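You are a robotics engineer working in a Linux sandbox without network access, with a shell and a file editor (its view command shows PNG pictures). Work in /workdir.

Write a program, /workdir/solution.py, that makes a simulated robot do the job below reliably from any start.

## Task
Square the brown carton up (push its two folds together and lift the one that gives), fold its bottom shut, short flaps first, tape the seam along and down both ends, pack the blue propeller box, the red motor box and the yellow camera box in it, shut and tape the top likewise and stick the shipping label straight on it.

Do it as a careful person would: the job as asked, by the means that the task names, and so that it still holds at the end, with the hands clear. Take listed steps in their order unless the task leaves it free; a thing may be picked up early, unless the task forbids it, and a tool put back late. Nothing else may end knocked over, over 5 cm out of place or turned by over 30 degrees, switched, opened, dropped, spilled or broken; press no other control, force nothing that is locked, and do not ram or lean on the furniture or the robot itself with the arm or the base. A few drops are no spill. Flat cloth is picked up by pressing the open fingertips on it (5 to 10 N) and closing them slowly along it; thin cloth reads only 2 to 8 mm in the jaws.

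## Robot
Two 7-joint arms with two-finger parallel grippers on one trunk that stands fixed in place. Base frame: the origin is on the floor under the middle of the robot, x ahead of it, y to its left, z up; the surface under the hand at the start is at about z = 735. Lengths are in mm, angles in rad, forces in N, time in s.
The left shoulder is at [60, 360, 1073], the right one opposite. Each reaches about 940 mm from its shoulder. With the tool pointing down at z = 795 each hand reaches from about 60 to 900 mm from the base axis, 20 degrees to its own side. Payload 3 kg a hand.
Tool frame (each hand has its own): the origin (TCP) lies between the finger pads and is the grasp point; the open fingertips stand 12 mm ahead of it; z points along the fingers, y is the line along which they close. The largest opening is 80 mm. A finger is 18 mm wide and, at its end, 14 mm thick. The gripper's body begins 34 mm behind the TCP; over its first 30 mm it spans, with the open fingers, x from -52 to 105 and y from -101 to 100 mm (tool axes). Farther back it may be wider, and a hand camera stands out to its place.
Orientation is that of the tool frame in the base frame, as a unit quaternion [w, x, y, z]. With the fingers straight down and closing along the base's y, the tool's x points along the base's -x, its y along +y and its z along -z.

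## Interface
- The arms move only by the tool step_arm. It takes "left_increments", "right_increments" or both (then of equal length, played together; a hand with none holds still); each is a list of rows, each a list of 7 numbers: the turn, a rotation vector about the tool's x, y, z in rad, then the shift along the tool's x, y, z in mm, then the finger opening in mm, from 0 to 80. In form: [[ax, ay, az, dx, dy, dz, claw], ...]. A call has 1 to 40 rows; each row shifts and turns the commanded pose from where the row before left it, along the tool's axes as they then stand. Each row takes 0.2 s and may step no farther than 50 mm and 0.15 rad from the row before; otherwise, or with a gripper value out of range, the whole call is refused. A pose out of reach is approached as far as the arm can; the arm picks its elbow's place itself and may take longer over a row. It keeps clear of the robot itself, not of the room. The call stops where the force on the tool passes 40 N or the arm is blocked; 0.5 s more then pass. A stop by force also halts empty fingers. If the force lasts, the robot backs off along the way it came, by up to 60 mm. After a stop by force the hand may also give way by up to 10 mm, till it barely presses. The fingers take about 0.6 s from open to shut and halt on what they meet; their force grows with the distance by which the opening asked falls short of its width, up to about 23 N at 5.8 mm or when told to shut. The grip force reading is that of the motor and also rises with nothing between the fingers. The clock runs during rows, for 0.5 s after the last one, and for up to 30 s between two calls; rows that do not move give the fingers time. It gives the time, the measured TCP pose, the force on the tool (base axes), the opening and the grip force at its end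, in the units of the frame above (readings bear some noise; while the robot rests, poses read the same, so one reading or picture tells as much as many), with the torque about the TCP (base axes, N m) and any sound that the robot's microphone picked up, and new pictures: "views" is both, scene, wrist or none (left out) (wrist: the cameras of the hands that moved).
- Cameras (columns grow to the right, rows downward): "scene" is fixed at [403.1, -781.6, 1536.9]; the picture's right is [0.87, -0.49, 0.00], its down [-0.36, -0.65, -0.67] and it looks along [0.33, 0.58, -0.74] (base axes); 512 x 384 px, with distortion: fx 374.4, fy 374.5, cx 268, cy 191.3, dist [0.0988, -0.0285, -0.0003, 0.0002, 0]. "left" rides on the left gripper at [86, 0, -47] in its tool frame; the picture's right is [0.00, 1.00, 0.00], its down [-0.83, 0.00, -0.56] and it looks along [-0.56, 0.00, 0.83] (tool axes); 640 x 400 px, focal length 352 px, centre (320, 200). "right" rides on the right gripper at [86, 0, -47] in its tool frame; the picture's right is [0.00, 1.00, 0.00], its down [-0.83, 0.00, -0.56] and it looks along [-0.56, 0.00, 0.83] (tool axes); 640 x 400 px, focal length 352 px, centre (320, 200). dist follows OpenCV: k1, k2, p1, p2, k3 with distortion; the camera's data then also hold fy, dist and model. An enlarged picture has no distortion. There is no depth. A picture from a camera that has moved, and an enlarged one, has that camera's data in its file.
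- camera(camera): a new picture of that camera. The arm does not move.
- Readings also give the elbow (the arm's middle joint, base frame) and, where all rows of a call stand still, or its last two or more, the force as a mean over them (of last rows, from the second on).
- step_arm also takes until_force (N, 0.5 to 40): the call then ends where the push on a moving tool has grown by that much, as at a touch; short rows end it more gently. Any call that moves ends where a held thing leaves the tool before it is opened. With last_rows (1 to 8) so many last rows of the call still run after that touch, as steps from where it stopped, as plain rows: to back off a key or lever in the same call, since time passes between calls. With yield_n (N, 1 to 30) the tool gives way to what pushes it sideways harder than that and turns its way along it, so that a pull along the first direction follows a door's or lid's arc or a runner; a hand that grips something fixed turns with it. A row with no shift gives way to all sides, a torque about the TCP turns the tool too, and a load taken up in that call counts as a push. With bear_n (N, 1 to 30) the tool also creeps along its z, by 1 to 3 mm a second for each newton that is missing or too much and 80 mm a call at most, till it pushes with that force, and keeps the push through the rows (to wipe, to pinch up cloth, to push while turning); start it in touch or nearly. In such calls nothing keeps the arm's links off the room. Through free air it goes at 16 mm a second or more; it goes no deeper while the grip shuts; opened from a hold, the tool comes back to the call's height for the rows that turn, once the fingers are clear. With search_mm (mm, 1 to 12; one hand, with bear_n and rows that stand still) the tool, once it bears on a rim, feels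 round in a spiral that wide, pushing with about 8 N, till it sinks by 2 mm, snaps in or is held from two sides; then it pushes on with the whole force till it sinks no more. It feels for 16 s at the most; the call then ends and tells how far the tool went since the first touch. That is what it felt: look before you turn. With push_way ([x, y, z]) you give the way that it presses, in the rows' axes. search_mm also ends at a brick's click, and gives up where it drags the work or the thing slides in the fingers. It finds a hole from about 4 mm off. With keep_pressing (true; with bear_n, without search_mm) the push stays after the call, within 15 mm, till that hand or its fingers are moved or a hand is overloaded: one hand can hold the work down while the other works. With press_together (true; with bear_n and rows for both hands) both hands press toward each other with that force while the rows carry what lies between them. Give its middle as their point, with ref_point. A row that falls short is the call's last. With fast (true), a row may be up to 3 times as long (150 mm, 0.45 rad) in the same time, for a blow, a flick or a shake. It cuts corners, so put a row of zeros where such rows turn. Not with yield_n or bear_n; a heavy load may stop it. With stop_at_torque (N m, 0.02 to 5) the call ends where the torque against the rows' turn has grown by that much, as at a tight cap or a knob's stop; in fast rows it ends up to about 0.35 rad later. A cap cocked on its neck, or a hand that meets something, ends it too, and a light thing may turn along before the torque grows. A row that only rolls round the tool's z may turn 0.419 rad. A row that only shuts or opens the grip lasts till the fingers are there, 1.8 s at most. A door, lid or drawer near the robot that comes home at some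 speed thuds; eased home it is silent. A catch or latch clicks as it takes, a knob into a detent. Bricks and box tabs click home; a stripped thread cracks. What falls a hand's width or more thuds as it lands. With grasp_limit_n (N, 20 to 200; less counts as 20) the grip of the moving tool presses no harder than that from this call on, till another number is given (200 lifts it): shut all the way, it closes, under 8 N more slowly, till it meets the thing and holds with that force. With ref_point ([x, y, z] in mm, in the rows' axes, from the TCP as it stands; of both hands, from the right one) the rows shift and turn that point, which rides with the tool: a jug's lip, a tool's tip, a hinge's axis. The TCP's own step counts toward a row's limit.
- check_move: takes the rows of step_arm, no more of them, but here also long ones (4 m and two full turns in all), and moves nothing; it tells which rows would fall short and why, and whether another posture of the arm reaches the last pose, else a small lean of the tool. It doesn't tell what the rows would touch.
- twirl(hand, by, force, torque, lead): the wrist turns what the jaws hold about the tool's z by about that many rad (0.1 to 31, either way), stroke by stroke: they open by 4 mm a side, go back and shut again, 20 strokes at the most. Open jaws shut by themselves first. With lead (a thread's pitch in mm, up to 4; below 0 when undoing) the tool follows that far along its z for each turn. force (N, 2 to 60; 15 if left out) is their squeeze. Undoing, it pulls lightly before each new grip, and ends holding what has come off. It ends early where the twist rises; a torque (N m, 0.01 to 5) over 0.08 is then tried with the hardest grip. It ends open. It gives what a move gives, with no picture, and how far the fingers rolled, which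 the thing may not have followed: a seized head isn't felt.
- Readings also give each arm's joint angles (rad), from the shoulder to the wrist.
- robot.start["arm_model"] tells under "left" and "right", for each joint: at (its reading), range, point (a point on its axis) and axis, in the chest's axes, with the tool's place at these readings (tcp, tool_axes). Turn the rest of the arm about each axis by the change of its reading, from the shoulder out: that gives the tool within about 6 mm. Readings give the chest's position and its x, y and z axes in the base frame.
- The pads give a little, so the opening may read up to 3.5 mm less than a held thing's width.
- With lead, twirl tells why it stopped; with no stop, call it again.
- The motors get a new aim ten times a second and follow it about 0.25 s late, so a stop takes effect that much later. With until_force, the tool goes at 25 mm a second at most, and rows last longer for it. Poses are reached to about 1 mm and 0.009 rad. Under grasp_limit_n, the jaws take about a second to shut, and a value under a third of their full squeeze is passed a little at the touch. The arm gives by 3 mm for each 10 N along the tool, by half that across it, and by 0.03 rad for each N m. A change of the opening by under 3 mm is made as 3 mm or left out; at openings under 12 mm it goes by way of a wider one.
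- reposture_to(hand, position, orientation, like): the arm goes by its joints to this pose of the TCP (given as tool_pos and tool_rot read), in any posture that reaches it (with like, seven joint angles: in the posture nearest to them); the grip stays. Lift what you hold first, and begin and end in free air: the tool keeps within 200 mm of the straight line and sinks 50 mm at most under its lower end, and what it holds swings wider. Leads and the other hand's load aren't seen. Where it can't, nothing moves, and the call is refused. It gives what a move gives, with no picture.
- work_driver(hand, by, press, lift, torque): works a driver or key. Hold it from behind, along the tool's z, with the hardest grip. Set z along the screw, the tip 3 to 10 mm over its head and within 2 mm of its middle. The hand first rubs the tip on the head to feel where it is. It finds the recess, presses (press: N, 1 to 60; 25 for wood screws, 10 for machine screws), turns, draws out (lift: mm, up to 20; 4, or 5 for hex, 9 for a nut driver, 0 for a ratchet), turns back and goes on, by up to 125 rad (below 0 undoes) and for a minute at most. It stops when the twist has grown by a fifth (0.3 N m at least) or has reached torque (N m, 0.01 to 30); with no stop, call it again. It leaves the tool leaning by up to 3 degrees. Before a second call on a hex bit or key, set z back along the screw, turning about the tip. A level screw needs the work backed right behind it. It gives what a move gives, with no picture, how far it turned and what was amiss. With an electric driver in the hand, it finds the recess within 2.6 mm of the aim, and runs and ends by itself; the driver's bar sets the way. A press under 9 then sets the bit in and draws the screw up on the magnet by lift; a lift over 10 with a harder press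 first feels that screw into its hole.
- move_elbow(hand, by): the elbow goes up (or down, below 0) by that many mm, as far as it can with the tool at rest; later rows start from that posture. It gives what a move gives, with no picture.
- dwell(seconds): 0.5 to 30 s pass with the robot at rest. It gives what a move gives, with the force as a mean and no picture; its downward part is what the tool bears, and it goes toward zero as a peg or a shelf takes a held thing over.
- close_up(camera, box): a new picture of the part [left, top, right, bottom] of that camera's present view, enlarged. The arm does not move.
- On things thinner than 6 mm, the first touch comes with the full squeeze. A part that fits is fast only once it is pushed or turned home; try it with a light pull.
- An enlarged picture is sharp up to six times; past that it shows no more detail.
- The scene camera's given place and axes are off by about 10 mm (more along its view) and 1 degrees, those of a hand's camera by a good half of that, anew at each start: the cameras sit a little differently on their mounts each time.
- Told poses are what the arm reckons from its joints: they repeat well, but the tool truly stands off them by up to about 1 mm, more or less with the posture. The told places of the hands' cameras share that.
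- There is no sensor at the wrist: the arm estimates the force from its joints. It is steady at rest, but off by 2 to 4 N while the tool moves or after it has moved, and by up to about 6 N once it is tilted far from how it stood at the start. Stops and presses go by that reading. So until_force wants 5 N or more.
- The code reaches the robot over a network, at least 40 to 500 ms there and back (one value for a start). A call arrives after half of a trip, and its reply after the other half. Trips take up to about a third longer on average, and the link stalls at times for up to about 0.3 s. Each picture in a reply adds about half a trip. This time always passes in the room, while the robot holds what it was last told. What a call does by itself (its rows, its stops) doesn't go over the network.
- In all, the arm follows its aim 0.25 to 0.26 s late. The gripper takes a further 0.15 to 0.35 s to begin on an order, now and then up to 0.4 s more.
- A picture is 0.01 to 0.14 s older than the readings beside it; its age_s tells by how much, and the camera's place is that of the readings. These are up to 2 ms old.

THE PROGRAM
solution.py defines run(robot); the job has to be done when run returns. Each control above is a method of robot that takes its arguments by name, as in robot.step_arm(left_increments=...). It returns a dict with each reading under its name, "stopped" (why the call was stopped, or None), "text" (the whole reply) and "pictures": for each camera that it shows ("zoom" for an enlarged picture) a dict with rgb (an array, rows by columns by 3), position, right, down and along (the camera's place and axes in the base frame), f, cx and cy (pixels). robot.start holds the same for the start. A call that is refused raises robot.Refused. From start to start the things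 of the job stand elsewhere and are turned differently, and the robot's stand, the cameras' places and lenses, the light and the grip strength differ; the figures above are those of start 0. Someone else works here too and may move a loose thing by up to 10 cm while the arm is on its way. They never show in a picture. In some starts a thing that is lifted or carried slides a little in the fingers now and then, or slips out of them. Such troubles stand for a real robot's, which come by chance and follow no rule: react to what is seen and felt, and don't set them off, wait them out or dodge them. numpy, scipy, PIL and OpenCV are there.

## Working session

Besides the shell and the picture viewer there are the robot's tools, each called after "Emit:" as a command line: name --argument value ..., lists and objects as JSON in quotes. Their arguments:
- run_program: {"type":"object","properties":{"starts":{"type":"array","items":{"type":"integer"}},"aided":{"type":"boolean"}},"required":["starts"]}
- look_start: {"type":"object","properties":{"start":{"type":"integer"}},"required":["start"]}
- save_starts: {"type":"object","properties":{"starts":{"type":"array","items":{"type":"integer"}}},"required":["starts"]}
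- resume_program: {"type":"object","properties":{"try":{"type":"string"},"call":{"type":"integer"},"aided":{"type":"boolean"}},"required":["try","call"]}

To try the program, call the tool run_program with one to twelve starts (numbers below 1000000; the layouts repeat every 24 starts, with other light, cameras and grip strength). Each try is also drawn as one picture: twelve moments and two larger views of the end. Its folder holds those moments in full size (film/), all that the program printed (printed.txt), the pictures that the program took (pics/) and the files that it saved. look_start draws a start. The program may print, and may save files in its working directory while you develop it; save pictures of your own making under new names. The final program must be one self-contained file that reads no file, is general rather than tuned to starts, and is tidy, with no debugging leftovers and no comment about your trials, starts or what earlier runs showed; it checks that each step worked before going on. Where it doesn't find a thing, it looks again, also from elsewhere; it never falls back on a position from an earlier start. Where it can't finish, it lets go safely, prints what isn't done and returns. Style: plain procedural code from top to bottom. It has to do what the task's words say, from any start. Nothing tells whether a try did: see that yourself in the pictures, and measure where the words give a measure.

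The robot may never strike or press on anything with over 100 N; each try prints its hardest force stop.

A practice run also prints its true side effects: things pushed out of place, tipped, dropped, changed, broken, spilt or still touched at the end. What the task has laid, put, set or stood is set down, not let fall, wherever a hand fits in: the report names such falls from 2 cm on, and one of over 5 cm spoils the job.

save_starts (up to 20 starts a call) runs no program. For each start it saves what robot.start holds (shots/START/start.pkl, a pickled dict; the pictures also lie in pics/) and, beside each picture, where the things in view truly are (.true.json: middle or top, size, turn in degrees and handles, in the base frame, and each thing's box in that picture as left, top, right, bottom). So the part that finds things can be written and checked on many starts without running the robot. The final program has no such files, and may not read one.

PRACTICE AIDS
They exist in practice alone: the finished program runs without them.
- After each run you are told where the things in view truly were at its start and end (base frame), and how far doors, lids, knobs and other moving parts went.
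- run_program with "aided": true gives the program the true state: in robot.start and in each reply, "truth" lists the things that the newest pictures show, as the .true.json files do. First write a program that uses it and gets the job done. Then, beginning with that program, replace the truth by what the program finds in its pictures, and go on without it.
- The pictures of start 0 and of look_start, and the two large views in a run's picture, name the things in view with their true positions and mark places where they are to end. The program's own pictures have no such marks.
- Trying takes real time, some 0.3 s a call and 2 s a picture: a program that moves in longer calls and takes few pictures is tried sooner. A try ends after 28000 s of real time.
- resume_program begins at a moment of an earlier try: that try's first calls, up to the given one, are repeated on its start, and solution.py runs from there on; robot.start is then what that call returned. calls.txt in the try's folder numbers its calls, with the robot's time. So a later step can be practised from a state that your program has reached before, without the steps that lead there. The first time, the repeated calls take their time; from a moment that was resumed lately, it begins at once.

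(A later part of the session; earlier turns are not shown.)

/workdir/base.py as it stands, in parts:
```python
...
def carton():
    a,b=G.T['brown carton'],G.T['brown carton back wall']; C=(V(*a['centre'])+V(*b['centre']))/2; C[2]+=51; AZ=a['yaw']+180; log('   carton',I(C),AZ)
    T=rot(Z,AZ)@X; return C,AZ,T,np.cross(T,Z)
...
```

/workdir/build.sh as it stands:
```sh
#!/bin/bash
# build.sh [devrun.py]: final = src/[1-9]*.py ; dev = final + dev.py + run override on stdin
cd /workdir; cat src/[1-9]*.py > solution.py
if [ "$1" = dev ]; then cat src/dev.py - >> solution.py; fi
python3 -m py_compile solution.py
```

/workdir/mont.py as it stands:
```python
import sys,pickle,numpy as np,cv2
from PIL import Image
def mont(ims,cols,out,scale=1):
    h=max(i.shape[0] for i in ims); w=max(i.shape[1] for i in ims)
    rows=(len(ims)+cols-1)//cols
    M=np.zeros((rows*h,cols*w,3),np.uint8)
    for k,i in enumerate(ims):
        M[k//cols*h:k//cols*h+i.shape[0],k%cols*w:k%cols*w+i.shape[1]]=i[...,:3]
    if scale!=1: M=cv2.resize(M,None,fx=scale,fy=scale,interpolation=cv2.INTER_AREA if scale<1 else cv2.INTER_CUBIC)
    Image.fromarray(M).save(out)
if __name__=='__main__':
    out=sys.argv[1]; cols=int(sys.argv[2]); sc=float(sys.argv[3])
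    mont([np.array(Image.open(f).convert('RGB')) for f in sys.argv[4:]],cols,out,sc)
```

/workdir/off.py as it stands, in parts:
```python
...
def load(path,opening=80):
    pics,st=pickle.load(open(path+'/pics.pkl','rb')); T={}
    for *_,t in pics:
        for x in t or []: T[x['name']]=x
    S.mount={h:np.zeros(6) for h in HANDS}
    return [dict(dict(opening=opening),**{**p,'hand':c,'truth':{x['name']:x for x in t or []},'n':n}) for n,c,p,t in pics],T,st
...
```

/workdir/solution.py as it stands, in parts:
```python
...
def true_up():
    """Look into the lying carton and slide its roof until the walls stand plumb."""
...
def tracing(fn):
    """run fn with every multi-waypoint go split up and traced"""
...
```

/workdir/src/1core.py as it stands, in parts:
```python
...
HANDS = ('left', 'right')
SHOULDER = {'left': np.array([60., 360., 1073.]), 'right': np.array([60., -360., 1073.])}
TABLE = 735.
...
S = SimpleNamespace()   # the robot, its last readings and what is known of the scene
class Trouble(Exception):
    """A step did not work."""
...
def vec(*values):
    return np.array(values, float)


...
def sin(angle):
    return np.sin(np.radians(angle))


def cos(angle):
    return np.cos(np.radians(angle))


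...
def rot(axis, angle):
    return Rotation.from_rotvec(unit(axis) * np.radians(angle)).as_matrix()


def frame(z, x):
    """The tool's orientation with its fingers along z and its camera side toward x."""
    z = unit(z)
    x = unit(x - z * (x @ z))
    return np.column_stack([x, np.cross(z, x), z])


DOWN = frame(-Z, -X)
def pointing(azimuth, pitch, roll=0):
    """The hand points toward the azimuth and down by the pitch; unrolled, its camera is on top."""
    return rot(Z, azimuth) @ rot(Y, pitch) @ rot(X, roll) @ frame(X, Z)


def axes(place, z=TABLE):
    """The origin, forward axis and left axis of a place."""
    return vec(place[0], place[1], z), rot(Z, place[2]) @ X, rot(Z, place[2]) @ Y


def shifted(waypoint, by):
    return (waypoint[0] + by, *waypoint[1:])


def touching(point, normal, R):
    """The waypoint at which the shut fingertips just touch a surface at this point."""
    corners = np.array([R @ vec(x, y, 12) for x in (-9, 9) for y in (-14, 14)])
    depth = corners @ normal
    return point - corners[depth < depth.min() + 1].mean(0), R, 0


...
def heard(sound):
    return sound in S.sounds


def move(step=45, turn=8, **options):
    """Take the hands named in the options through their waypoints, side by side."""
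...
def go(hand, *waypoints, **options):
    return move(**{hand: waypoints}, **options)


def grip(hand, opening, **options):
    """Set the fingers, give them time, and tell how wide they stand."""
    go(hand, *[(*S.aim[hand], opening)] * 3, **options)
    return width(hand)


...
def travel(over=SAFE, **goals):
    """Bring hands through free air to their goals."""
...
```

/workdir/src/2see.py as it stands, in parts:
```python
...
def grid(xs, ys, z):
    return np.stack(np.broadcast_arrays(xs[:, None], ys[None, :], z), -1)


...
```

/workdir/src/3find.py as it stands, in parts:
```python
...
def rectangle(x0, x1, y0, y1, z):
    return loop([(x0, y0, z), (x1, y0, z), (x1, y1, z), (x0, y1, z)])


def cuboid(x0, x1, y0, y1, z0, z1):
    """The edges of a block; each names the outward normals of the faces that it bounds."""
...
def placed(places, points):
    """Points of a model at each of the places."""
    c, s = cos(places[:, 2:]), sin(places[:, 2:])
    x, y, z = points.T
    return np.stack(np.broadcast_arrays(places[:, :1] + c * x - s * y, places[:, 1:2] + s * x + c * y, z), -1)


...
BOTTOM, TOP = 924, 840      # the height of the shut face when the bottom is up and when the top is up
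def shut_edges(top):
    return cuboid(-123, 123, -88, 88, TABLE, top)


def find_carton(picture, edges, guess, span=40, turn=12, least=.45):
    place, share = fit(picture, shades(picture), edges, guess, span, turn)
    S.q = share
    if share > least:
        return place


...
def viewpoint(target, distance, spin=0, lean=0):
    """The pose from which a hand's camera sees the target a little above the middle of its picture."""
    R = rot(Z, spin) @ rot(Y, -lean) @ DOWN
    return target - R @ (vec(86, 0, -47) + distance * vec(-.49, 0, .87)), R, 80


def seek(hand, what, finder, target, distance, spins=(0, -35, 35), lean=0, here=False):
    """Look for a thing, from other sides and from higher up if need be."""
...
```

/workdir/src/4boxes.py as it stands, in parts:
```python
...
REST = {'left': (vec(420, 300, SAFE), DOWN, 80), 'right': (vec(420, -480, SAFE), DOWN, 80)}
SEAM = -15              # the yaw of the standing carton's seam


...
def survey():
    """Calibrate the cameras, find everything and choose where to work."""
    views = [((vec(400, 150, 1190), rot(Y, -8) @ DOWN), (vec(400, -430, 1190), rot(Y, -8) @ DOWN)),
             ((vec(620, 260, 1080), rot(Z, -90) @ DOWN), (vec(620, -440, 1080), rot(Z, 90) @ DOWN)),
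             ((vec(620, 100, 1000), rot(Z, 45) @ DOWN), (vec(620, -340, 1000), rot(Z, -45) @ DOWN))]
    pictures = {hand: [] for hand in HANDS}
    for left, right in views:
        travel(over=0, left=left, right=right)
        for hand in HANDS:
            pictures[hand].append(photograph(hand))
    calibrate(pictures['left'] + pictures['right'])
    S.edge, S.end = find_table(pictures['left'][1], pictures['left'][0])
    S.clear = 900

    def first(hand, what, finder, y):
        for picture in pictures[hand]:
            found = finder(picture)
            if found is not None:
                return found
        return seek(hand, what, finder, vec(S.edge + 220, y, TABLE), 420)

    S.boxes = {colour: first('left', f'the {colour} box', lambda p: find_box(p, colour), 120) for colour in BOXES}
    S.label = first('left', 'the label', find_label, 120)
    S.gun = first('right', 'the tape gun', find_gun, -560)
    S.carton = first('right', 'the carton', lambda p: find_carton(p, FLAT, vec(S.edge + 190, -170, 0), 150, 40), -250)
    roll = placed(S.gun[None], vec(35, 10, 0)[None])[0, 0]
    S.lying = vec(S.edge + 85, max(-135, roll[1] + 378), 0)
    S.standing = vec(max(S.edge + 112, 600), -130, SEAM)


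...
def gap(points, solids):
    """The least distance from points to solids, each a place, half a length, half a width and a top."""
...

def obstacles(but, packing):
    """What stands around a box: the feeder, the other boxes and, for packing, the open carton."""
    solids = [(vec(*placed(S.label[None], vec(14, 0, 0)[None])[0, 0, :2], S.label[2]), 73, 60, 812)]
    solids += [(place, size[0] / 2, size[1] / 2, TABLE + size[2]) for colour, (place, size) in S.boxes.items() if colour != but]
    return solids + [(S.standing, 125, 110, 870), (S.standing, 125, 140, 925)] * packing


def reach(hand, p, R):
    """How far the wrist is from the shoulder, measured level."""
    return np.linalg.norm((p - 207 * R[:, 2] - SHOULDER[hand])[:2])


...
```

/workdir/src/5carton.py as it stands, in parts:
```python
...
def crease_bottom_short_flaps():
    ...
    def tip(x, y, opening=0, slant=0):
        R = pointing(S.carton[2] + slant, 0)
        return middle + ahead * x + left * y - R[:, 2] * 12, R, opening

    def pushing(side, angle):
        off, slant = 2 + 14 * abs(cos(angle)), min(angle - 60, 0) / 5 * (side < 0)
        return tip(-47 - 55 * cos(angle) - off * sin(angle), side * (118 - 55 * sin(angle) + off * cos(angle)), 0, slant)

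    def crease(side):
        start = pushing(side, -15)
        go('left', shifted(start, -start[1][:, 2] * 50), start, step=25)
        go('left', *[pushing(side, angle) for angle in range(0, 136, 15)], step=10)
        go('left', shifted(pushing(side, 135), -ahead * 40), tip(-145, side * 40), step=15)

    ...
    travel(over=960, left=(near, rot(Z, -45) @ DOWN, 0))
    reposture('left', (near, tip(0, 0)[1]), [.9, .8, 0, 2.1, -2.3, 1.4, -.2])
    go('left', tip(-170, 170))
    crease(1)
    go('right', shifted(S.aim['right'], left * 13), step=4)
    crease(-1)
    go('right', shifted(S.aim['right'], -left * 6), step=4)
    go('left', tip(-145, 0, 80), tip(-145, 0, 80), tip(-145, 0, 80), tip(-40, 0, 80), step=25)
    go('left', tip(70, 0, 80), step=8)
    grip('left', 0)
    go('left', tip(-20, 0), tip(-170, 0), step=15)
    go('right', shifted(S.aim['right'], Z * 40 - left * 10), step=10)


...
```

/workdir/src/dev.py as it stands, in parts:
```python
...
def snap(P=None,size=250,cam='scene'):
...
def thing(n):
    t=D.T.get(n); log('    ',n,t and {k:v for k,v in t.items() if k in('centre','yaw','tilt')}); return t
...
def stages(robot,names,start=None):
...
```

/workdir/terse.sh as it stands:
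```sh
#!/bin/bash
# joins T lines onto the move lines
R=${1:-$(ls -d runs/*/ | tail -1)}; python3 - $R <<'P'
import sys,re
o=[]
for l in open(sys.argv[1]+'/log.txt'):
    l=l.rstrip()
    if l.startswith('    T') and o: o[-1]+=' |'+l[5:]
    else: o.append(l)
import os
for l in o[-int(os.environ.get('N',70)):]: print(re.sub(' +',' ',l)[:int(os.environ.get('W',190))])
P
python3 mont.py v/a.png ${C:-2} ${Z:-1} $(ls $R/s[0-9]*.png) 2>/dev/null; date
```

```bash
cd /workdir; N=22 ./terse.sh runs/023_*/ ; for r in 026 027 031; do echo == $r; sed -n '/^def run/,$p' runs/${r}_*/solution.py; done; grep -n "def gun" -A8 runs/031_*/solution.py | head -30
```

```text
#1 l (529,-229,792) e (0,-1,-1) F (0,-1,-3) g0 | (632,-78,737,-88,0) lW=91
[1.026, 1.134, 0.136, 1.412, -2.014, 1.414, -0.592]
#3 l (606,-150,792) e (-4,-2,-1) F (-4,-1,-1) g0 | (633,-73,737,-88,0) lW=89 rbF=132
#5 l (496,-153,792) e (-1,-1,-1) F (1,-3,-1) g0 | (633,-73,737,-88,0) lbF=63 lW=89 rbF=66
#7 l (490,-83,792) e (0,0,-1) F (3,-3,0) g80 | (633,-73,737,-88,0) lbF=63 lW=89 rbF=66
#9 l (580,-80,792) e (-1,-1,-1) F (-5,-4,-2) g80 | (633,-73,737,-88,0) lbF=95 lW=89 rbF=96
#11 l (620,-78,792) e (-2,-1,-1) F (-6,-3,-1) g80 | (633,-73,737,-88,0) lbF=122 lW=89 rbF=127
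#13 l (640,-78,792) e (-1,0,-1) F (-4,-2,-1) g80 | (633,-73,737,-88,0) lbF=125 lW=89 rbF=134
#15 l (660,-77,792) e (-5,-2,-2) F (-11,-2,-3) g80 | (634,-72,737,-88,0) lW=88 rbF=149
#17 l (675,-76,792) e (-3,-2,-2) F (-6,-2,-2) g80 | bbF=-3 lW=88 rbF=162
#19 l (690,-76,792) e (-2,-1,-2) F (-5,-2,-1) g80 | bbF=-9 lW=88 rbF=166
 snap s01 | (635,-72,737,-88,0) bbF=-9 lbF=157 lW=88 rbF=166
#23 l (470,-84,792) e (154,7,0) F (1,0,-2) g80 stopped in row 8 (right hand): passed its limit
 snap s02 | (622,-67,737,-90,0) lbF=120 lW=88 rbF=136
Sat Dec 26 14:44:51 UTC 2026
== 026
def run(robot):
    init(robot); G.claw={'left':0,'right':0}
    C=V(651.5,-99.5,922); AZ=155; T=rot(Z,AZ)@X; L=np.cross(T,Z)
    def P(s,phi,r=55):
        f=np.radians(phi); n=s*L*np.cos(f)+Z*np.sin(f)
        return touch(C+s*L*86.5+r*(Z*np.cos(f)-s*L*np.sin(f))+1.75*n+s*T*25,n,hand(AZ+s*90,42),0)
    move(left=[(V(691,20,1140),),up(P(1,0),L*60+Z*150),up(P(1,0),L*40)],right=[(V(560,-330,1140),),up(P(-1,0),-L*60+Z*150),up(P(-1,0),-L*40)]); tr()
    log(G.s['left_joint angles'],G.s['right_joint angles'])
    for ph in((0,15,30),(45,60),(75,85),(92,),(98,),(105,)):
        move(left=[P(1,f) for f in ph],right=[P(-1,f) for f in ph],step=8); tr()
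    snap([650,-100,850],250)
    move(left=[P(1,f) for f in (80,60,40)]+[up(P(1,40),L*60+Z*80)],right=[P(-1,f) for f in (80,60,40)]+[up(P(-1,40),-L*60+Z*80)],step=15); snap([650,-100,850],250)
    C,AZ,T,L=carton()
    Rh=frame(-Z,T); H=C+T*85
    move(left=[(H+Z*150,Rh,70),(H+Z*80,Rh,70)],right=[(V(600,-450,950),DOWN,60)]); log(G.s['left_joint angles'])
    for f in(45,60,75,90,96):
        w=2*(86.5-72*np.sin(np.radians(f)))
        go('left',H+Z*(12+1.75+72*np.cos(np.radians(f))),claw=min(70,max(w,30)),step=5); tr()
    u=rot(Z,5)@X; R0=frame(-Z,-u); p0=V(680.6,-508.4,764)
    move(right=[(p0+Z*80,R0,50)]); go('right',p0,step=15); grip('right',0,2); go('right',p0+Z*150,step=25)
    move(right=[gun(C-T*60+V(0,-200,120),T,30),gun(C-T*165+V(0,-100,60),T,0),gun(C-T*160-Z*53,T,-10)]); log(G.s['right_joint angles']); snap([720,-130,900],250); snap(cam='right')
== 027
def run(robot):
    init(robot); G.claw={'left':30,'right':0}
    C=V(652,-102,923.75); AZ=163; T=rot(Z,AZ)@X; L=np.cross(T,Z)
    G.cmd['left']=(V(571,-77,928),frame(-Z,T))
    E=C-T*123.3
    def g(P,tau,**kw): move(right=[gun(P,T,tau)],step=6,**kw); log('      tq',G.s['right_torque'],'LF',G.s['left_contact_force']); said()
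    for d in(14,10,6,2): g(E-T*d-Z*55,-10)
    tr()
    for z in(40,20,0): g(E-T*4-Z*z,-10)
    for a in(30,60,90): g(E+6*(-T*np.cos(np.radians(a))+Z*np.sin(np.radians(a))),-10+a/6)
    snap(cam='left')
    for d in(20,50,80): g(E+T*d+Z*6,10)
    snap(cam='left'); snap([720,-130,930],150)
== 031
def run(robot):
    init(robot); G.claw={'left':0,'right':0}
    AZ=163; T=rot(Z,AZ)@X; L=np.cross(T,Z)
    C=V(653,-99,923.75); E=C+T*123.3; G.cmd['right']=gun(E+Z*6,T,55)
    def g(P,tau,**kw): move(right=[gun(P,T,tau)],step=8,**kw); log('      tq',G.s['right_torque'],heard())
    w=touch(C-T*10+L*50,Z,hand(AZ+100,50),0); G.cmd['left']=up(w,-Z*10)[:2]
    move(left=[up(w,-Z*14)],step=5)
    move(right=[gun(E+Z*6+T*10,T,60),gun(E+T*14,T,60),gun(E+T*14-Z*10,T,60)],step=5); log(heard()); f0=V(*G.s['right_contact_force'])@T
    d=14
    for z in(10,10,10,10,25,40,55,70,82):
        f=V(*G.s['right_contact_force'])@T-f0; d-=np.clip((8-f)*.7,-4,4); log('d',round(d,1),'f',round(f,1)); g(E+T*d-Z*z,60)
    tr()
    for tau in(50,46,43,40,37):
        g(E+T*(d+3)-Z*82,tau)
        if 'snap' in heard(): break
    g(E+T*30-Z*80,46); g(E+T*80-Z*40,46); snap([540,-60,880],120)
    move(left=[up(w,Z*15),up(w,L*100+Z*80)],right=[gun(E+T*80+Z*60,T,40),gun(E-L*250+Z*100,T,40)]); snap([600,-80,880],150)
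    move(left=[campose(E-Z*30,-T*.8-L*.4-Z*.45,300,Z)]); snap(cam='left')
93:def gun(P,T,tau,N=Z):
94-    a=np.radians(tau); u=-N*np.cos(a)-T*np.sin(a); w=-T*np.cos(a)+N*np.sin(a); s=np.cross(u,w)
95-    return np.array(P)+(GR[0]-141.5)*u+(GR[1]+50.5)*w, frame(-s,-u)
96-def said():
97-    t=[l for l in G.s['text'].split('\n') if not l.startswith(('left','right','time','chest','stop'))]
98-    if t: log('   said',t)
99-def hand(az,pitch,roll=0):
100-    d=rot(Z,az)@rot(Y,pitch)@X
101-    return rot(d,roll)@frame(d,rot(Z,az)@rot(Y,pitch)@Z)
```

```bash
cd /workdir
for r in 028 029 030; do echo == $r; sed -n '/^def run/,$p' runs/${r}_*/solution.py | head -14; done; N=30 W=150 ./terse.sh runs/031_*/ | grep -v tq; N=40 W=130 ./terse.sh runs/027_*/ | grep -v tq | head -20
```

```text
== 028
def run(robot):
    init(robot); G.claw={'left':30,'right':0}
    C=V(652,-102,923.75); AZ=163; T=rot(Z,AZ)@X; L=np.cross(T,Z)
    E=C-T*123.3; G.cmd['right']=gun(E+T*80+Z*6,T,10); C=V(653,-99,923.75); E=C+T*123.3
    def g(P,tau,**kw): move(right=[gun(P,T,tau)],step=8,**kw); log('      tq',G.s['right_torque'],[l for l in G.s['text'].split('\n') if 'heard' in l])
    p,R=pose('left'); move(left=[(p+Z*30,R),(p+Z*60+L*250,R)]); tr()
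    move(left=[campose(E-Z*30,-T*.7-L*.6-Z*.45,300,Z)]); snap(cam='left')
    for d,tau in((-110,25),(-60,40),(-20,50),(0,55)): g(E+T*d+Z*6,tau); tr()
    for a in(30,60,90): g(E+(6+a/30)*(T*np.sin(np.radians(a))+Z*np.cos(np.radians(a))),58)
    snap(cam='left')
    for z in(20,40,60): g(E+T*8-Z*z,58); tr()
    snap(cam='left')
    for tau in(48,40,32,24): g(E+T*(8+max(0,40-tau)*.4)-Z*60,tau); tr()
    snap(cam='left')
== 029
def run(robot):
    init(robot); G.claw={'left':0,'right':0}
    AZ=163; T=rot(Z,AZ)@X; L=np.cross(T,Z)
    C=V(653,-99,923.75); E=C+T*123.3; G.cmd['right']=gun(E+Z*6,T,55)
    def g(P,tau,**kw): move(right=[gun(P,T,tau)],step=8,**kw); log('      tq',G.s['right_torque'],heard())
    w=touch(C-T*10+L*50,Z,hand(AZ+100,50),0)
    p,R=pose('left'); move(left=[(p+Z*80+L*60,R),up(w,L*100+Z*80),up(w,Z*15)]); move(left=[up(w,-Z*10)],step=5); log(G.s['left_joint angles'])
    for a in(30,60,90): g(E+5*(T*np.sin(np.radians(a))+Z*np.cos(np.radians(a))),58)
    for z in(20,40,60): g(E+T*5-Z*z,58)
    tr()
    for tau in(48,40,34,28,22): g(E+T*(5+max(0,40-tau)*.4)-Z*60,tau)
    snap([540,-60,880],120)
    g(E+T*16-Z*70,22); g(E+T*25-Z*75,22); g(E+T*50-Z*80,22); g(E+T*80-Z*40,22); snap([540,-60,880],120)
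    move(left=[up(w,Z*15),up(w,L*100+Z*80)],right=[gun(E+T*80+Z*60,T,22),gun(E-L*250+Z*100,T,40)]); snap([600,-80,880],150)
== 030
def run(robot):
    init(robot); G.claw={'left':0,'right':0}
    AZ=163; T=rot(Z,AZ)@X; L=np.cross(T,Z)
    C=V(653,-99,923.75); E=C+T*123.3; G.cmd['right']=gun(E+Z*6,T,55)
    def g(P,tau,**kw): move(right=[gun(P,T,tau)],step=8,**kw); log('      tq',G.s['right_torque'],heard())
    w=touch(C-T*10+L*50,Z,hand(AZ+100,50),0); G.cmd['left']=up(w,-Z*10)[:2]
    move(left=[up(w,-Z*14)],step=5)
    move(right=[gun(E+Z*6+T*6,T,65),gun(E+T*6,T,68),gun(E-Z*10,T,68)],step=5); log(heard())
    for z in(20,35,50,65,80): g(E-Z*z,68)
    tr()
    for tau in(58,50,46,42): g(E+T*3-Z*80,tau)
    g(E+T*30-Z*80,46); g(E+T*80-Z*40,46); snap([540,-60,880],120)
    move(left=[up(w,Z*15),up(w,L*100+Z*80)],right=[gun(E+T*80+Z*60,T,40),gun(E-L*250+Z*100,T,40)]); snap([600,-80,880],150)
    move(left=[campose(E-Z*30,-T*.8-L*.4-Z*.45,300,Z)]); snap(cam='left')
d 0.4 f 7.1
#9 r (400,-22,989) e (-3,1,1) F (-8,3,-2) g22
d -0.7 f 6.4
#10 r (401,-22,974) e (-3,1,1) F (-8,3,-1) g22
d -1.7 f 6.6
#11 r (402,-22,962) e (-4,1,1) F (-8,2,-2) g22
#13 r (422,-28,984) e (-1,0,2) F (-5,2,-4) g22
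#14 r (431,-31,992) e (-5,1,2) F (-13,3,-1) g22
#15 r (439,-34,997) e (-7,3,3) F (-18,6,3) g22
#16 r (447,-36,1002) e (-8,4,4) F (-24,6,7) g22
#17 r (455,-38,1007) e (-9,4,5) F (-26,6,11) g22
#18 r (404,-23,994) e (0,0,2) F (1,0,-4) g22
#19 r (356,-8,1034) e (0,0,1) F (2,0,-5) g22
 snap s01 | (635,-183,871,-15,90) bbF=90 btF=2 fbF=90 lbF=91 lW=88 rbF=94
#22 l (707,42,1019) e (0,-1,0) F (-2,0,-2) g0
#22 r (375,-275,1184) e (0,0,2) F (0,2,-3) g22
 snap s02 | (631,-183,871,-15,90) bbF=90 fbF=90 lbF=91 lW=88 rbF=94
#25 l (383,82,949) e (-1,1,0) F (0,-2,-3) g0
 snap s03 | (631,-183,871,-15,90) bbF=90 fbF=90 lbF=91 lW=88
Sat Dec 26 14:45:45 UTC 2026
#1 r (845,-161,1042) e (0,-1,1) F (1,0,-3) g22
#2 r (841,-160,1042) e (0,0,1) F (3,0,-3) g22
#3 r (837,-159,1042) e (1,-2,2) F (6,-3,-4) g22
#4 r (834,-157,1042) e (2,-2,2) F (7,-3,-3) g22
#6 r (835,-158,1057) e (1,-2,1) F (5,-1,-6) g22
 said ['heard: rip']
#7 r (835,-158,1077) e (1,-2,1) F (5,-2,-6) g22
 said ['heard: rip']
#8 r (835,-158,1097) e (1,-2,1) F (4,-2,-4) g22
 said ['heard: rip']
#9 r (822,-154,1105) e (0,0,2) F (3,-1,-1) g22
 said ['heard: rip']
#10 r (805,-149,1110) e (0,-1,1) F (5,0,-2) g22
#11 r (787,-143,1113) e (1,-1,3) F (6,-2,0) g22
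 snap s01 | (625,-181,871,-16,90) bbF=90 fbF=90 lbF=91 lW=88 rbF=94
#13 r (752,-133,1114) e (-1,2,6) F (2,0,6) g22
#14 r (724,-124,1114) e (-1,1,6) F (4,-1,8) g22
 said ['heard: rip']
#15 r (695,-115,1114) e (-1,1,6) F (3,-1,9) g22
 said ['heard: rip']
```

```bash
cd /workdir; grep -n -i -B1 "snap'\|heard" runs/031_*/log.txt | cut -c1-130 | tail -24;  grep -n -B1 "tq" runs/029_*/log.txt | cut -c1-130 | grep -v '^--' | sed -n 7,24p; for r in 033 035; do echo == $r; sed -n '/^def run/,$p' runs/${r}_*/solution.py; done
```

```text
8-#4 r (395,-20,1034) e (-2,1,1) F (-7,2,-3) g22 
9:      tq [0.36, 1.19, 0.15] heard: rip
--
17-#7 r (397,-21,1019) e (-2,1,1) F (-6,2,-3) g22 
18:      tq [0.18, 1.2, 0.4] heard: rip
--
20-#8 r (400,-22,1004) e (-3,1,1) F (-8,3,-1) g22 
21:      tq [0.22, 1.26, 0.28] heard: rip
10-#6 r (400,-22,1028) e (-2,0,1) F (-3,2,-3) g22 
11:      tq [0.08, 0.96, 0.27] heard: rip
12-#7 r (400,-22,1008) e (-2,0,1) F (-4,2,-2) g22 
13:      tq [0.1, 0.89, 0.33] 
14-#8 r (400,-22,988) e (-2,0,1) F (-3,1,-1) g22 
15:      tq [0.05, 0.84, 0.21] 
17-#10 r (423,-29,1010) e (-1,0,1) F (-4,2,-5) g22 
18:      tq [0.39, 0.73, 0.31] 
19-#11 r (443,-35,1024) e (-2,1,1) F (-5,3,-6) g22 
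20:      tq [0.59, 0.88, 0.29] heard: snap
21-#12 r (458,-39,1033) e (-3,1,3) F (-11,4,1) g22 
22:      tq [0.24, 1.16, 0.03] 
23-#13 r (473,-44,1040) e (-5,3,5) F (-16,4,8) g22 
24:      tq [0.17, 1.33, 0.03] 
25-#14 r (488,-49,1045) e (-5,4,8) F (-17,5,16) g22 
26:      tq [0.21, 1.37, 0.14] 
29-#17 r (484,-47,1035) e (-6,6,11) F (-18,7,24) g23 
30:      tq [0.05, 1.2, 0.48] 
== 033
def run(robot):
    init(robot); G.claw={'left':30,'right':0}
    Lb=V(805,185,810); snap(Lb,70)
    R=hand(0,40,-90); P=V(759,185,810)
    d=R[:,2]
    move(left=[(V(450,230,1020),pose('left')[1])]); post('left',V(600,190,1020),R,[.6,.5,0,2,-1.5,2.4,.5])
    move(left=[(P-d*100,R),(P-X*45,R)]); snap(cam='left'); move(left=[(P,R)],step=8); snap(Lb,70); grip('left',0,3); snap(Lb,70); log(heard())
    for k in(10,25,50,90,130):
        move(left=[(P+V(-.3*k,0,k*.8),R)],step=6); log(heard()); snap(Lb+V(-20,0,k*.4),90); thing('shipping label')
    thing('label feeder')
== 035
def run(robot):
    init(robot); G.claw={'left':0,'right':0}
    D=rot(Z,-14)@X; L=np.cross(Z,D); O=V(656,-100,923.75)+L*45
    def W(a,h,p): return (O+D*a+Z*h,hand(-14,p,-90))
    u=rot(Z,5)@X; R0=frame(-Z,-u); p0=V(680.6,-508.4,764)
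    move(right=[(V(500,-480,1100),pose('right')[1]),(p0+Z*200,R0),(p0+Z*20,R0)]); go('right',p0+Z*1,step=8); grip('right',50,3); go('right',p0+Z*200); snap(p0,200); thing('red tape gun')
    w=touch(O-L*110+D*60,Z,hand(70,45),0)
    move(right=[up(w,Z*60-L*80),up(w,Z*20)]); move(right=[up(w,-Z*7)],step=6)
    move(left=[W(-38,27,65)],step=6); snap(O,90); thing('shipping label')
    grip('left',24,3); snap(O,90); thing('shipping label')
    for w in((-45,27,65),(-55,27,65),(-65,27,65),(-80,27,65)):
        move(left=[W(*w)],step=5); log(heard()); snap(O,90); thing('shipping label')
    move(left=[W(-100,110,65)],step=8); snap(O,90); thing('shipping label'); log(heard())
```

```bash
cd /workdir
python3 - <<'E'
s=open('/workdir/src/5carton.py').read()
s=s.replace('''        off, slant = 2 + 14 * abs(cos(angle)), min(angle - 60, 0) / 5 * (side < 0)
        return tip(-47 - 55 * cos(angle) - off * sin(angle), side * (118 - 55 * sin(angle) + off * cos(angle)), 0, slant)
''','''        off, arm = 2 + 14 * abs(cos(angle)), np.interp(angle, (0, 60), (70, 55))
        return tip(-47 - arm * cos(angle) - off * sin(angle), side * (118 - arm * sin(angle) + off * cos(angle)),
                   slant=min(angle - 60, 0) / 5 * (side < 0))
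''').replace("start = pushing(side, -15)","start = pushing(side, -17)").replace("-start[1][:, 2] * 50","-start[1][:, 2] * 34").replace("go('left', tip(70, 0, 80), step=8)","go('left', tip(50, 0, 80), step=8)")
open('/workdir/src/5carton.py','w').write(s)
s=open('/workdir/src/3find.py').read()
s=s.replace('''    return cuboid(-123, 123, -88, 88, TABLE, top)
''','''    walls = cuboid(-123, 123, -88, 88, TABLE, top - 4)[4:]
    return rectangle(-120, 120, -87.5, 87.5, top) + walls + [(vec(-118, 0, top), vec(118, 0, top))]
''')
open('/workdir/src/3find.py','w').write(s)
E
cat > src/6seal.py <<'E'

# ---------------------------------------------------------------- shutting and taping

SIDES = {'left': 1, 'right': -1}


def on_long_flap(hand, top, angle, arm, pitch, face=1):
    """Shut fingertips on the outer (or, with face -1, inner) face of the long flap on the hand's side."""
    middle, _, left = axes(S.carton, top - 2)
    out = left * SIDES[hand]
    normal = face * (out * cos(angle) + Z * sin(angle))
    point = middle + out * 86.5 + arm * (Z * cos(angle) - out * sin(angle)) + 2 * normal
    return touching(point, normal, pointing(S.carton[2] - 90 * SIDES[hand], pitch))


def back_off(waypoint, distance):
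    return shifted(waypoint, -waypoint[1][:, 2] * distance)


def fold_long_flaps(top, start):
    """Crease both long flaps from the sides, then hold them shut with the left hand's open fingers."""
    def arcs(*angles):
        return {hand: [on_long_flap(hand, top, angle, 55, 32) for angle in angles] for hand in HANDS}

    outside = {hand: back_off(path[0], 45) for hand, path in arcs(start - 12).items()}
    travel(over=top + 130, **outside)
    move(**arcs(start - 12), step=15)
    move(**arcs(*np.linspace(start, 85, 9)), step=10)
    move(**{hand: path + [back_off(path[-1], 70)] for hand, path in arcs(65, 40).items()}, step=15)
    middle, ahead, left = axes(S.carton, top)
    above, R = middle - ahead * 85, rot(Z, S.carton[2]) @ DOWN
    travel(over=top + 110, left=(above + Z * 95, R, 70), right=viewpoint(middle - Z * 20, 400, S.carton[2] + 90, 15))
    go('left', *[(above + Z * (12 + 72 * cos(angle)), R, np.clip(173 - 144 * sin(angle), 30, 70))
                 for angle in (40, 50, 60, 75, 90, 97)], step=6)
    edges, guess = shut_edges(top), S.carton
    S.carton = seek('right', 'the shut carton', lambda p: find_carton(p, edges, guess, 30, 10), middle - Z * 20, 400,
                    (guess[2] + 90, guess[2] + 110), 15, here=True)


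def on_gun(middle, u, w, opening=0):
    """The right hand's grip on the tape gun whose nose points along u and whose roll stands out along w."""
    return middle - u * 40 - w * 17, rot(w, -S.lean) @ frame(-np.cross(u, w), -u), opening


def at_gun_rest(opening=0):
    S.lean = 0
    while reach('right', *on_gun(*axes(S.gun, 764))[:2]) > 745 and S.lean < 30:
        S.lean += 5
    return on_gun(*axes(S.gun, 764), opening)


def look_for_gun(here=False):
    S.gun = seek('right', 'the tape gun', find_gun, vec(*S.gun[:2], 780) - X * 40, 330, lean=12, here=here)


def take_gun():
    look_for_gun()
    for attempt in range(4):
        before = S.gun
        travel(over=900, right=shifted(at_gun_rest(60), Z * 150))
        look_for_gun(here=True)
        if np.linalg.norm(S.gun[:2] - before[:2]) > 15:
            continue
        grasp = at_gun_rest(60)
        travel(over=900, right=shifted(grasp, Z * 45))
        if not go('right', grasp, step=12, until_force=12) and 18 < grip('right', 0) < 26:
            go('right', shifted(at_gun_rest(), Z * 40), step=12)
            return
        grip('right', 60)
        go('right', shifted(S.aim['right'], Z * 100))
    raise Trouble('the tape gun could not be picked up')


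def put_gun_back():
    place = at_gun_rest()
    go('right', shifted(place, Z * 170), shifted(place, Z * 20))
    go('right', shifted(place, Z), step=6)
    grip('right', 60)
    go('right', shifted(S.aim['right'], Z * 130))


def tape_seam(top):
    """Roll tape up the far end, along the seam and down the near end, and cut it."""
    middle, ahead, left = axes(S.carton, top)

    def roller(x, z, tilt, y=0):
        u, w = ahead * sin(tilt) - Z * cos(tilt), ahead * cos(tilt) + Z * sin(tilt)
        return on_gun(middle + ahead * x + left * y + Z * z - u * 141.5 + w * 50.5, u, w)

    end = 123.3
    go('right', shifted(S.aim['right'], Z * 130), roller(60, 60, 30, -230), roller(end + 36, 30, 0, -110),
       roller(end + 32, -55, -10))
    go('right', roller(end + 14, -55, -10), step=10)
    go('right', roller(end + 1, -55, -10), roller(end + 1, -55, -10), step=4)
    go('right', roller(end + 2, -20, -10), roller(end + 4, 0, -10),
       *[roller(end + 6 * cos(a), 6 * sin(a), a / 6 - 10) for a in (30, 60, 90)], step=6)
    go('right', roller(end - 20, 6, 10), roller(end - 80, 6, 10), step=8)
    holder = touching(middle + ahead * 10 + left * 50, Z, pointing(S.carton[2] - 80, 50))
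    go('left', shifted(S.aim['left'], Z * 30), step=12)
    go('left', shifted(S.aim['left'], Z * 40 + left * 230))
    go('right', roller(-13, 6, 25), roller(-63, 6, 40), roller(20 - end, 6, 50), roller(10 - end, 6, 55), step=8)
    travel(over=top + 70, left=shifted(holder, Z * 15))
    go('left', shifted(holder, -Z * 13), step=5)
    go('right', roller(-end - 10, 6, 60), roller(-end - 14, 0, 60), roller(-end - 14, -10, 60), step=5)
    go('right', roller(-end - 1, -10, 60), roller(-end - 1, -10, 60), step=4)
    go('right', roller(-end - 1, -60, 60), step=6)
    for tilt in (48, 42, 39, 36, 33):
        go('right', roller(-end - 4, -60, tilt), step=8, turn=3)
        if heard('snap'):
            break
    move(right=[roller(-end - 30, -58, 44), roller(-end - 35, 40, 35), roller(-60, 60, 30, -250)],
         left=[shifted(holder, -Z * 13), shifted(holder, Z * 30), back_off(holder, 120)], step=25)


def shut_bottom():
    fold_long_flaps(BOTTOM, 0)


def tape_bottom():
    tape_seam(BOTTOM)
E
cat > t.py <<'E'
exec(open('off.py').read()); import kin
np.set_printoptions(precision=2,suppress=True)
def follow(h,ws,q):
    out=[]
    for w in ws:
        q,e=kin.ik(h,w[0],w[1],q,ref=q); out.append((q,e))
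    return out
for C in (600,672):
  for h,s,q0 in (('left',1,[.2,.5,0,2,1,1.3,-1]),('right',-1,[.2,.5,0,2,-1,1.3,-.5])):
    mid,A,L=axes(vec(C,-130,-15),930)
    def W(t,z):
        R=rot(L,t-180)@pointing(-15-90*s,-20*cos(t))
        return vec(*mid[:2],z)+L*s*100,R
    q,e=kin.ik(h,*W(180,790),q0,ref=np.array([0,0,0,1.9,0,1.2,-.7]))
    r=follow(h,[W(180,790)]+[W(t,930) for t in range(180,-1,-15)]+[W(0,871)],q)
    print(C,h,*[str(r[k][0])+'%.3f'%r[k][1] for k in(0,7,14)],sep='\n   ')
for C,b in((600,0),(600,10),(672,20)):
    S.lean=b; middle, ahead, left = axes(vec(C,-130,-15), 840)
    def roller(x, z, tilt, y=0):
        u, w = ahead * sin(tilt) - Z * cos(tilt), ahead * cos(tilt) + Z * sin(tilt)
        return on_gun(middle + ahead * x + left * y + Z * z - u * 141.5 + w * 50.5, u, w)
    ws=[roller(155,-55,-10),roller(0,6,25),roller(-137,0,60),roller(-124,-60,60),roller(-158,40,35)]
    q,e=kin.ik('right',*ws[0][:2],[.2,.5,0,2,-1,1.3,-.5],ref=np.array([0,0,0,1.9,0,1.2,-.7]))
    for w,(q,e) in zip(ws,follow('right',ws,q)): print(C,b,w[0].round(),q,round(e,3))
E
python3 t.py
```

```text
600
   left
   [0.07 1.   0.38 1.58 1.17 1.02 0.71]0.000
   [-0.12  0.87  0.54  1.66  1.3   1.27 -0.84]0.000
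   [-0.09  0.87  0.58  1.69  1.05  0.96 -2.3 ]0.000
600
   right
   [ 1.38  1.68 -1.18  2.39 -2.81  2.32  1.29]0.638
   [ 1.31  1.68 -1.25  2.44 -2.81  2.47 -0.1 ]0.149
   [ 1.38  1.68 -1.31  2.48 -2.81  2.4  -1.7 ]0.609
672
   left
   [0.08 1.19 0.39 1.22 1.02 1.11 0.9 ]0.000
   [-0.13  1.1   0.63  1.33  1.1   1.26 -0.66]0.000
   [-0.12  1.1   0.67  1.36  0.78  1.   -2.1 ]0.000
672
   right
   [ 1.22  1.68 -1.29  2.18 -2.81  2.26  1.31]0.791
   [ 1.17  1.68 -1.33  2.2  -2.81  2.37 -0.09]0.253
   [ 1.22  1.68 -1.42  2.26 -2.81  2.33 -1.69]0.741
600 0 [ 812. -187.  958.] [ 0.85  1.68 -1.54  1.55 -2.81  2.02  1.71] 0.43
600 0 [ 555. -118. 1025.] [ 1.66  1.68 -1.43  2.55 -2.81  2.21  1.23] 0.15
600 0 [332. -58. 960.] [ 2.61  1.51 -1.05  2.99 -2.65  1.75  0.41] 0.118
600 0 [345. -62. 900.] [ 2.45  1.53 -0.88  2.93 -2.51  1.83  0.35] 0.0
600 0 [ 373.  -69. 1048.] [ 2.46  1.68 -1.34  2.99 -2.81  1.89  1.1 ] 0.128
600 10 [ 812. -187.  958.] [ 0.84  1.68 -1.66  1.59 -2.81  2.07  1.76] 0.661
600 10 [ 555. -118. 1025.] [ 1.71  1.68 -1.5   2.61 -2.81  2.13  1.29] 0.386
600 10 [332. -58. 960.] [ 2.81  1.52 -1.12  2.99 -2.77  1.4   0.44] 0.151
600 10 [345. -62. 900.] [ 2.66  1.53 -0.92  2.96 -2.58  1.48  0.37] 0.0
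600 10 [ 373.  -69. 1048.] [ 2.58  1.68 -1.39  2.99 -2.81  1.71  1.23] 0.372
672 20 [ 884. -187.  958.] [ 0.03  1.35 -0.2   0.48 -1.8  -0.53 -1.59] 0.79
672 20 [ 627. -118. 1025.] [-2.81  0.86 -1.61  0.15 -2.47 -0.53  2.03] 5.266
672 20 [404. -58. 960.] [-2.81  1.16 -1.57  0.15 -2.6  -0.53  2.03] 4.924
672 20 [417. -62. 900.] [-2.81  1.38 -1.55  0.15 -2.8  -0.53  2.03] 4.844
672 20 [ 445.  -69. 1048.] [-2.81  1.36 -1.58  0.15 -2.81 -0.53  2.03] 4.706
```

```bash
cd /workdir; grep -h '^\[' runs/026_*/log.txt; python3 - <<'E'
s=open('t.py').read()
s=s.replace("[.2,.5,0,2,-1,1.3,-.5]","[-.2,.6,0,1.8,1.4,1.6,-.5]")
s=s.replace("(('left',1,[.2,.5,0,2,1,1.3,-1]),","(").replace("-.5])):","-.5]),):")
open('t.py','w').write(s)
E
python3 t.py
```

```text
[0.014, 0.707, 0.356, 1.428, 0.635, 1.244, 1.166] [0.054, 0.098, 0.037, 2.307, 1.302, 0.721, 1.065]
[0.379, 0.475, 0.391, 1.63, -0.204, 1.082, 0.531]
[-0.101, 0.915, 0.209, 1.173, 1.59, 1.21, 1.203]
600
   right
   [-0.24  0.64  0.2   2.21  1.6   1.07  0.31]0.000
   [-0.3   0.42  0.17  2.32  1.65  1.46 -1.17]0.000
   [-0.21  0.41  0.17  2.31  1.58  1.11 -2.69]0.000
672
   right
   [-0.26  0.76  0.24  1.98  1.52  1.03  0.45]0.000
   [-0.34  0.56  0.25  2.08  1.62  1.39 -1.07]0.000
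   [-0.24  0.55  0.23  2.08  1.51  1.06 -2.57]0.000
600 0 [ 812. -187.  958.] [-0.33  0.93  0.45  1.43  1.45  1.17  0.99] 0.0
600 0 [ 555. -118. 1025.] [-0.37  0.15  0.51  2.43  1.88  1.3   0.09] 0.0
600 0 [332. -58. 960.] [-0.17 -0.14  0.68  2.99  2.34  1.45 -0.8 ] 0.012
600 0 [345. -62. 900.] [-0.18  0.24  0.55  2.87  2.19  1.43 -1.07] 0.001
600 0 [ 373.  -69. 1048.] [ 0.03 -0.42  0.41  2.94  2.23  1.33 -0.05] 0.0
600 10 [ 812. -187.  958.] [-0.26  0.87  0.37  1.42  1.35  1.12  1.1 ] 0.0
600 10 [ 555. -118. 1025.] [-0.22  0.04  0.42  2.46  1.91  1.11  0.16] 0.0
600 10 [332. -58. 960.] [ 0.04 -0.27  0.65  2.99  2.62  1.28 -0.75] 0.11
600 10 [345. -62. 900.] [-0.02  0.12  0.53  2.94  2.48  1.37 -1.04] 0.001
600 10 [ 373.  -69. 1048.] [ 0.19 -0.52  0.38  2.94  2.3   1.04  0.03] 0.0
672 20 [ 884. -187.  958.] [-0.16  1.15  0.37  0.87  1.    1.13  1.46] 0.0
672 20 [ 627. -118. 1025.] [-0.17  0.17  0.42  2.23  1.81  0.85  0.29] 0.0
672 20 [404. -58. 960.] [-0.02 -0.16  0.64  2.86  2.67  1.06 -0.8 ] 0.0
672 20 [417. -62. 900.] [-0.05  0.14  0.55  2.79  2.61  1.16 -1.02] 0.0
672 20 [ 445.  -69. 1048.] [ 0.09 -0.36  0.44  2.73  2.23  0.82  0.06] 0.0
```

```bash
cd /workdir; python3 - <<'E'
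s=open('src/6seal.py').read()
s=s.replace('''    def roller(x, z, tilt, y=0):
        u, w = ahead * sin(tilt) - Z * cos(tilt), ahead * cos(tilt) + Z * sin(tilt)
        return on_gun(middle + ahead * x + left * y + Z * z - u * 141.5 + w * 50.5, u, w)
''','''    def roller(x, z, tilt, y=0):
        return rolling(middle + ahead * x + left * y + Z * z, ahead, tilt)
''')
s=s.replace('''def at_gun_rest(''','''def rolling(point, ahead, tilt):
    """The grip that puts the gun's roller at a point, nose down and its handle tilted back from 'ahead'."""
    u, w = ahead * sin(tilt) - Z * cos(tilt), ahead * cos(tilt) + Z * sin(tilt)
    return on_gun(point - u * 141.5 + w * 50.5, u, w)


def at_gun_rest(''')
s=s.replace('''def shut_bottom():''','''def choose_work_place():
    """Where the carton will stand: on the table, clear of its neighbours and within reach of both hands."""
    at_gun_rest()
    points = np.vstack([grid(np.linspace(-125, 125, 11), vec(-90, 90), TABLE).reshape(-1, 3),
                        grid(vec(125, 160), np.linspace(-35, 35, 3), TABLE).reshape(-1, 3)])

    def margin(place):
        middle, ahead, left = axes(place, TOP)
        p, R, _ = rolling(middle - ahead * 137, ahead, 60)
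        margins = vec(place[0] - S.edge - 100, S.edge + 185 - place[0], place[1] - S.gun[1] - 315,
                      gap(placed(place[None], points)[0], [feeder()]) - 12,
                      np.linalg.norm(p - 207 * R[:, 2] - SHOULDER['right']) - 275,
                      800 - reach('right', *rolling(middle + ahead * 150, ahead, -10)[:2]),
                      775 - reach('left', middle + left * 50, DOWN))
        return np.exp(-margins / 8).sum() + abs(place[2] + 12) / 100 + abs(place[1] + 130) / 300

    places = np.stack(np.meshgrid(np.arange(580, 700, 6.), np.arange(-190, -80, 10.), np.arange(-24, 5, 4.)), -1)
    S.standing = min(places.reshape(-1, 3), key=margin)


def shut_bottom():''')
open('src/6seal.py','w').write(s)
s=open('src/4boxes.py').read()
s=s.replace('''def obstacles(but, packing):''','''def feeder():
    return vec(*placed(S.label[None], vec(14, 0, 0)[None])[0, 0, :2], S.label[2]), 73, 60, 812


def obstacles(but, packing):''')
s=s.replace('''    solids = [(vec(*placed(S.label[None], vec(14, 0, 0)[None])[0, 0, :2], S.label[2]), 73, 60, 812)]
    solids += [(place''','''    solids = [feeder()] + [(place''')
s=s.replace("    S.standing = vec(max(S.edge + 112, 600), -130, SEAM)\n","    choose_work_place()\n").replace("SEAM = -15              # the yaw of the standing carton's seam\n","")
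open('src/4boxes.py','w').write(s)
E
cat > t.py <<'E'
exec(open('off.py').read()); import json
EDGE={}
for s in range(24):
    T={}
    for f in glob.glob(f'shots/{s}/pics/*.true.json'):
        d=json.load(open(f))
        for t in (d if isinstance(d,list) else d.get('things',d)): T[t['name']]=t
    l=T['shipping label']; S.label=vec(*l['centre'][:2],l['yaw']+90); c=T.get('brown carton',{'centre':[650,-240]})['centre']
    o=[]
    for E in (460,510,560):
        if not E+285<=S.label[0]<=E+375: continue
        for gx in (200,270):
            S.edge=E; S.gun=vec(E+gx,min(c[1]-400,-484),0); choose_work_place()
            o.append('E%d L%d %s'%(E,S.lean,S.standing.astype(int)))
    print(s,S.label.astype(int),*o)
E
python3 t.py
```

```text
0 [878   0 -36] E510 L0 [ 646 -130  -12] E510 L0 [ 646 -130  -12] E560 L0 [ 670 -120  -16] E560 L15 [ 676 -110  -20]
1 [793 194 -29] E460 L0 [ 616 -130    0] E460 L0 [ 616 -130    0]
2 [827 158   4] E460 L0 [ 616 -130    0] E460 L0 [ 616 -130    0] E510 L0 [ 646 -130  -12] E510 L0 [ 646 -130  -12]
3 [905  75  10] E560 L0 [682 -90 -16] E560 L15 [682 -90 -20]
4 [889 118  26] E560 L0 [682 -90 -16] E560 L0 [682 -90 -16]
5 [846  39 -13] E510 L0 [ 646 -130  -12] E510 L0 [ 646 -130  -12] E560 L0 [ 676 -110  -16] E560 L15 [ 676 -100  -20]
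6 [797  54  24] E460 L0 [ 604 -130    4] E460 L0 [ 604 -130    4] E510 L0 [ 646 -130  -12] E510 L0 [ 646 -130  -12]
7 [820  94  -8] E460 L0 [ 616 -130    0] E460 L0 [ 616 -130    0] E510 L0 [ 646 -130  -12] E510 L0 [ 646 -130  -12]
8 [805 185   0] E460 L0 [ 616 -130    0] E460 L0 [ 616 -130    0] E510 L0 [ 646 -130  -12] E510 L0 [ 646 -130  -12]
9 [831  68 -11] E460 L0 [ 616 -130    0] E460 L0 [ 616 -130    0] E510 L0 [ 646 -130  -12] E510 L0 [ 646 -130  -12]
10 [790  82  -6] E460 L0 [ 616 -130    0] E460 L0 [ 616 -130    0]
11 [875 -15 -23] E510 L0 [ 646 -130  -20] E510 L5 [ 646 -130  -24] E560 L0 [ 670 -120  -24] E560 L15 [ 670 -120  -24]
12 [809 -38  16] E460 L0 [ 598 -190    4] E460 L0 [ 598 -190    4] E510 L0 [ 616 -190    0] E510 L0 [ 616 -190    0]
13 [839 268 -25] E510 L0 [ 646 -130  -12] E510 L0 [ 646 -130  -12]
14 [869 242  -9] E510 L0 [ 646 -130  -12] E510 L0 [ 646 -130  -12] E560 L0 [682 -90 -16] E560 L5 [682 -90 -16]
15 [855  35   0] E510 L0 [ 646 -130  -12] E510 L0 [ 646 -130  -12] E560 L0 [ 676 -120  -16] E560 L15 [ 676 -110  -20]
16 [834 176  -3] E460 L0 [ 616 -130    0] E460 L0 [ 616 -130    0] E510 L0 [ 646 -130  -12] E510 L0 [ 646 -130  -12]
17 [857  89   0] E510 L0 [ 646 -130  -12] E510 L0 [ 646 -130  -12] E560 L0 [682 -90 -16] E560 L10 [682 -90 -16]
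18 [836  65  14] E510 L0 [ 646 -130  -12] E510 L0 [ 646 -130  -12]
19 [752 120  -7] E460 L0 [ 616 -130    0] E460 L0 [ 616 -130    0]
20 [814  70 -17] E460 L0 [ 616 -130    0] E460 L0 [ 616 -130    0] E510 L0 [ 646 -130  -12] E510 L0 [ 646 -130  -12]
21 [755  35   0] E460 L0 [ 622 -130  -24] E460 L0 [ 622 -130  -24]
22 [805  35   0] E460 L0 [ 616 -120  -24] E460 L0 [ 616 -120  -24] E510 L0 [ 646 -130  -12] E510 L0 [ 646 -130  -12]
23 [824  45   3] E460 L0 [ 604 -130    4] E460 L0 [ 604 -130    4] E510 L0 [ 646 -130  -12] E510 L0 [ 646 -130  -12]
```

```bash
cd /workdir; ./build.sh dev <<'E'
def sn(): snap([*S.carton[:2],880],230)
def run(robot): stages(robot,[choose_work_place,'crease_bottom_short_flaps','stand_bottom_up',joints,'shut_bottom',sn,'take_gun',joints,'tape_bottom',sn,'put_gun_back',lambda:thing('red tape gun')],'/workdir/runs/044_start19/mark_true_up.pkl')
E
```

```text
(no output)
```

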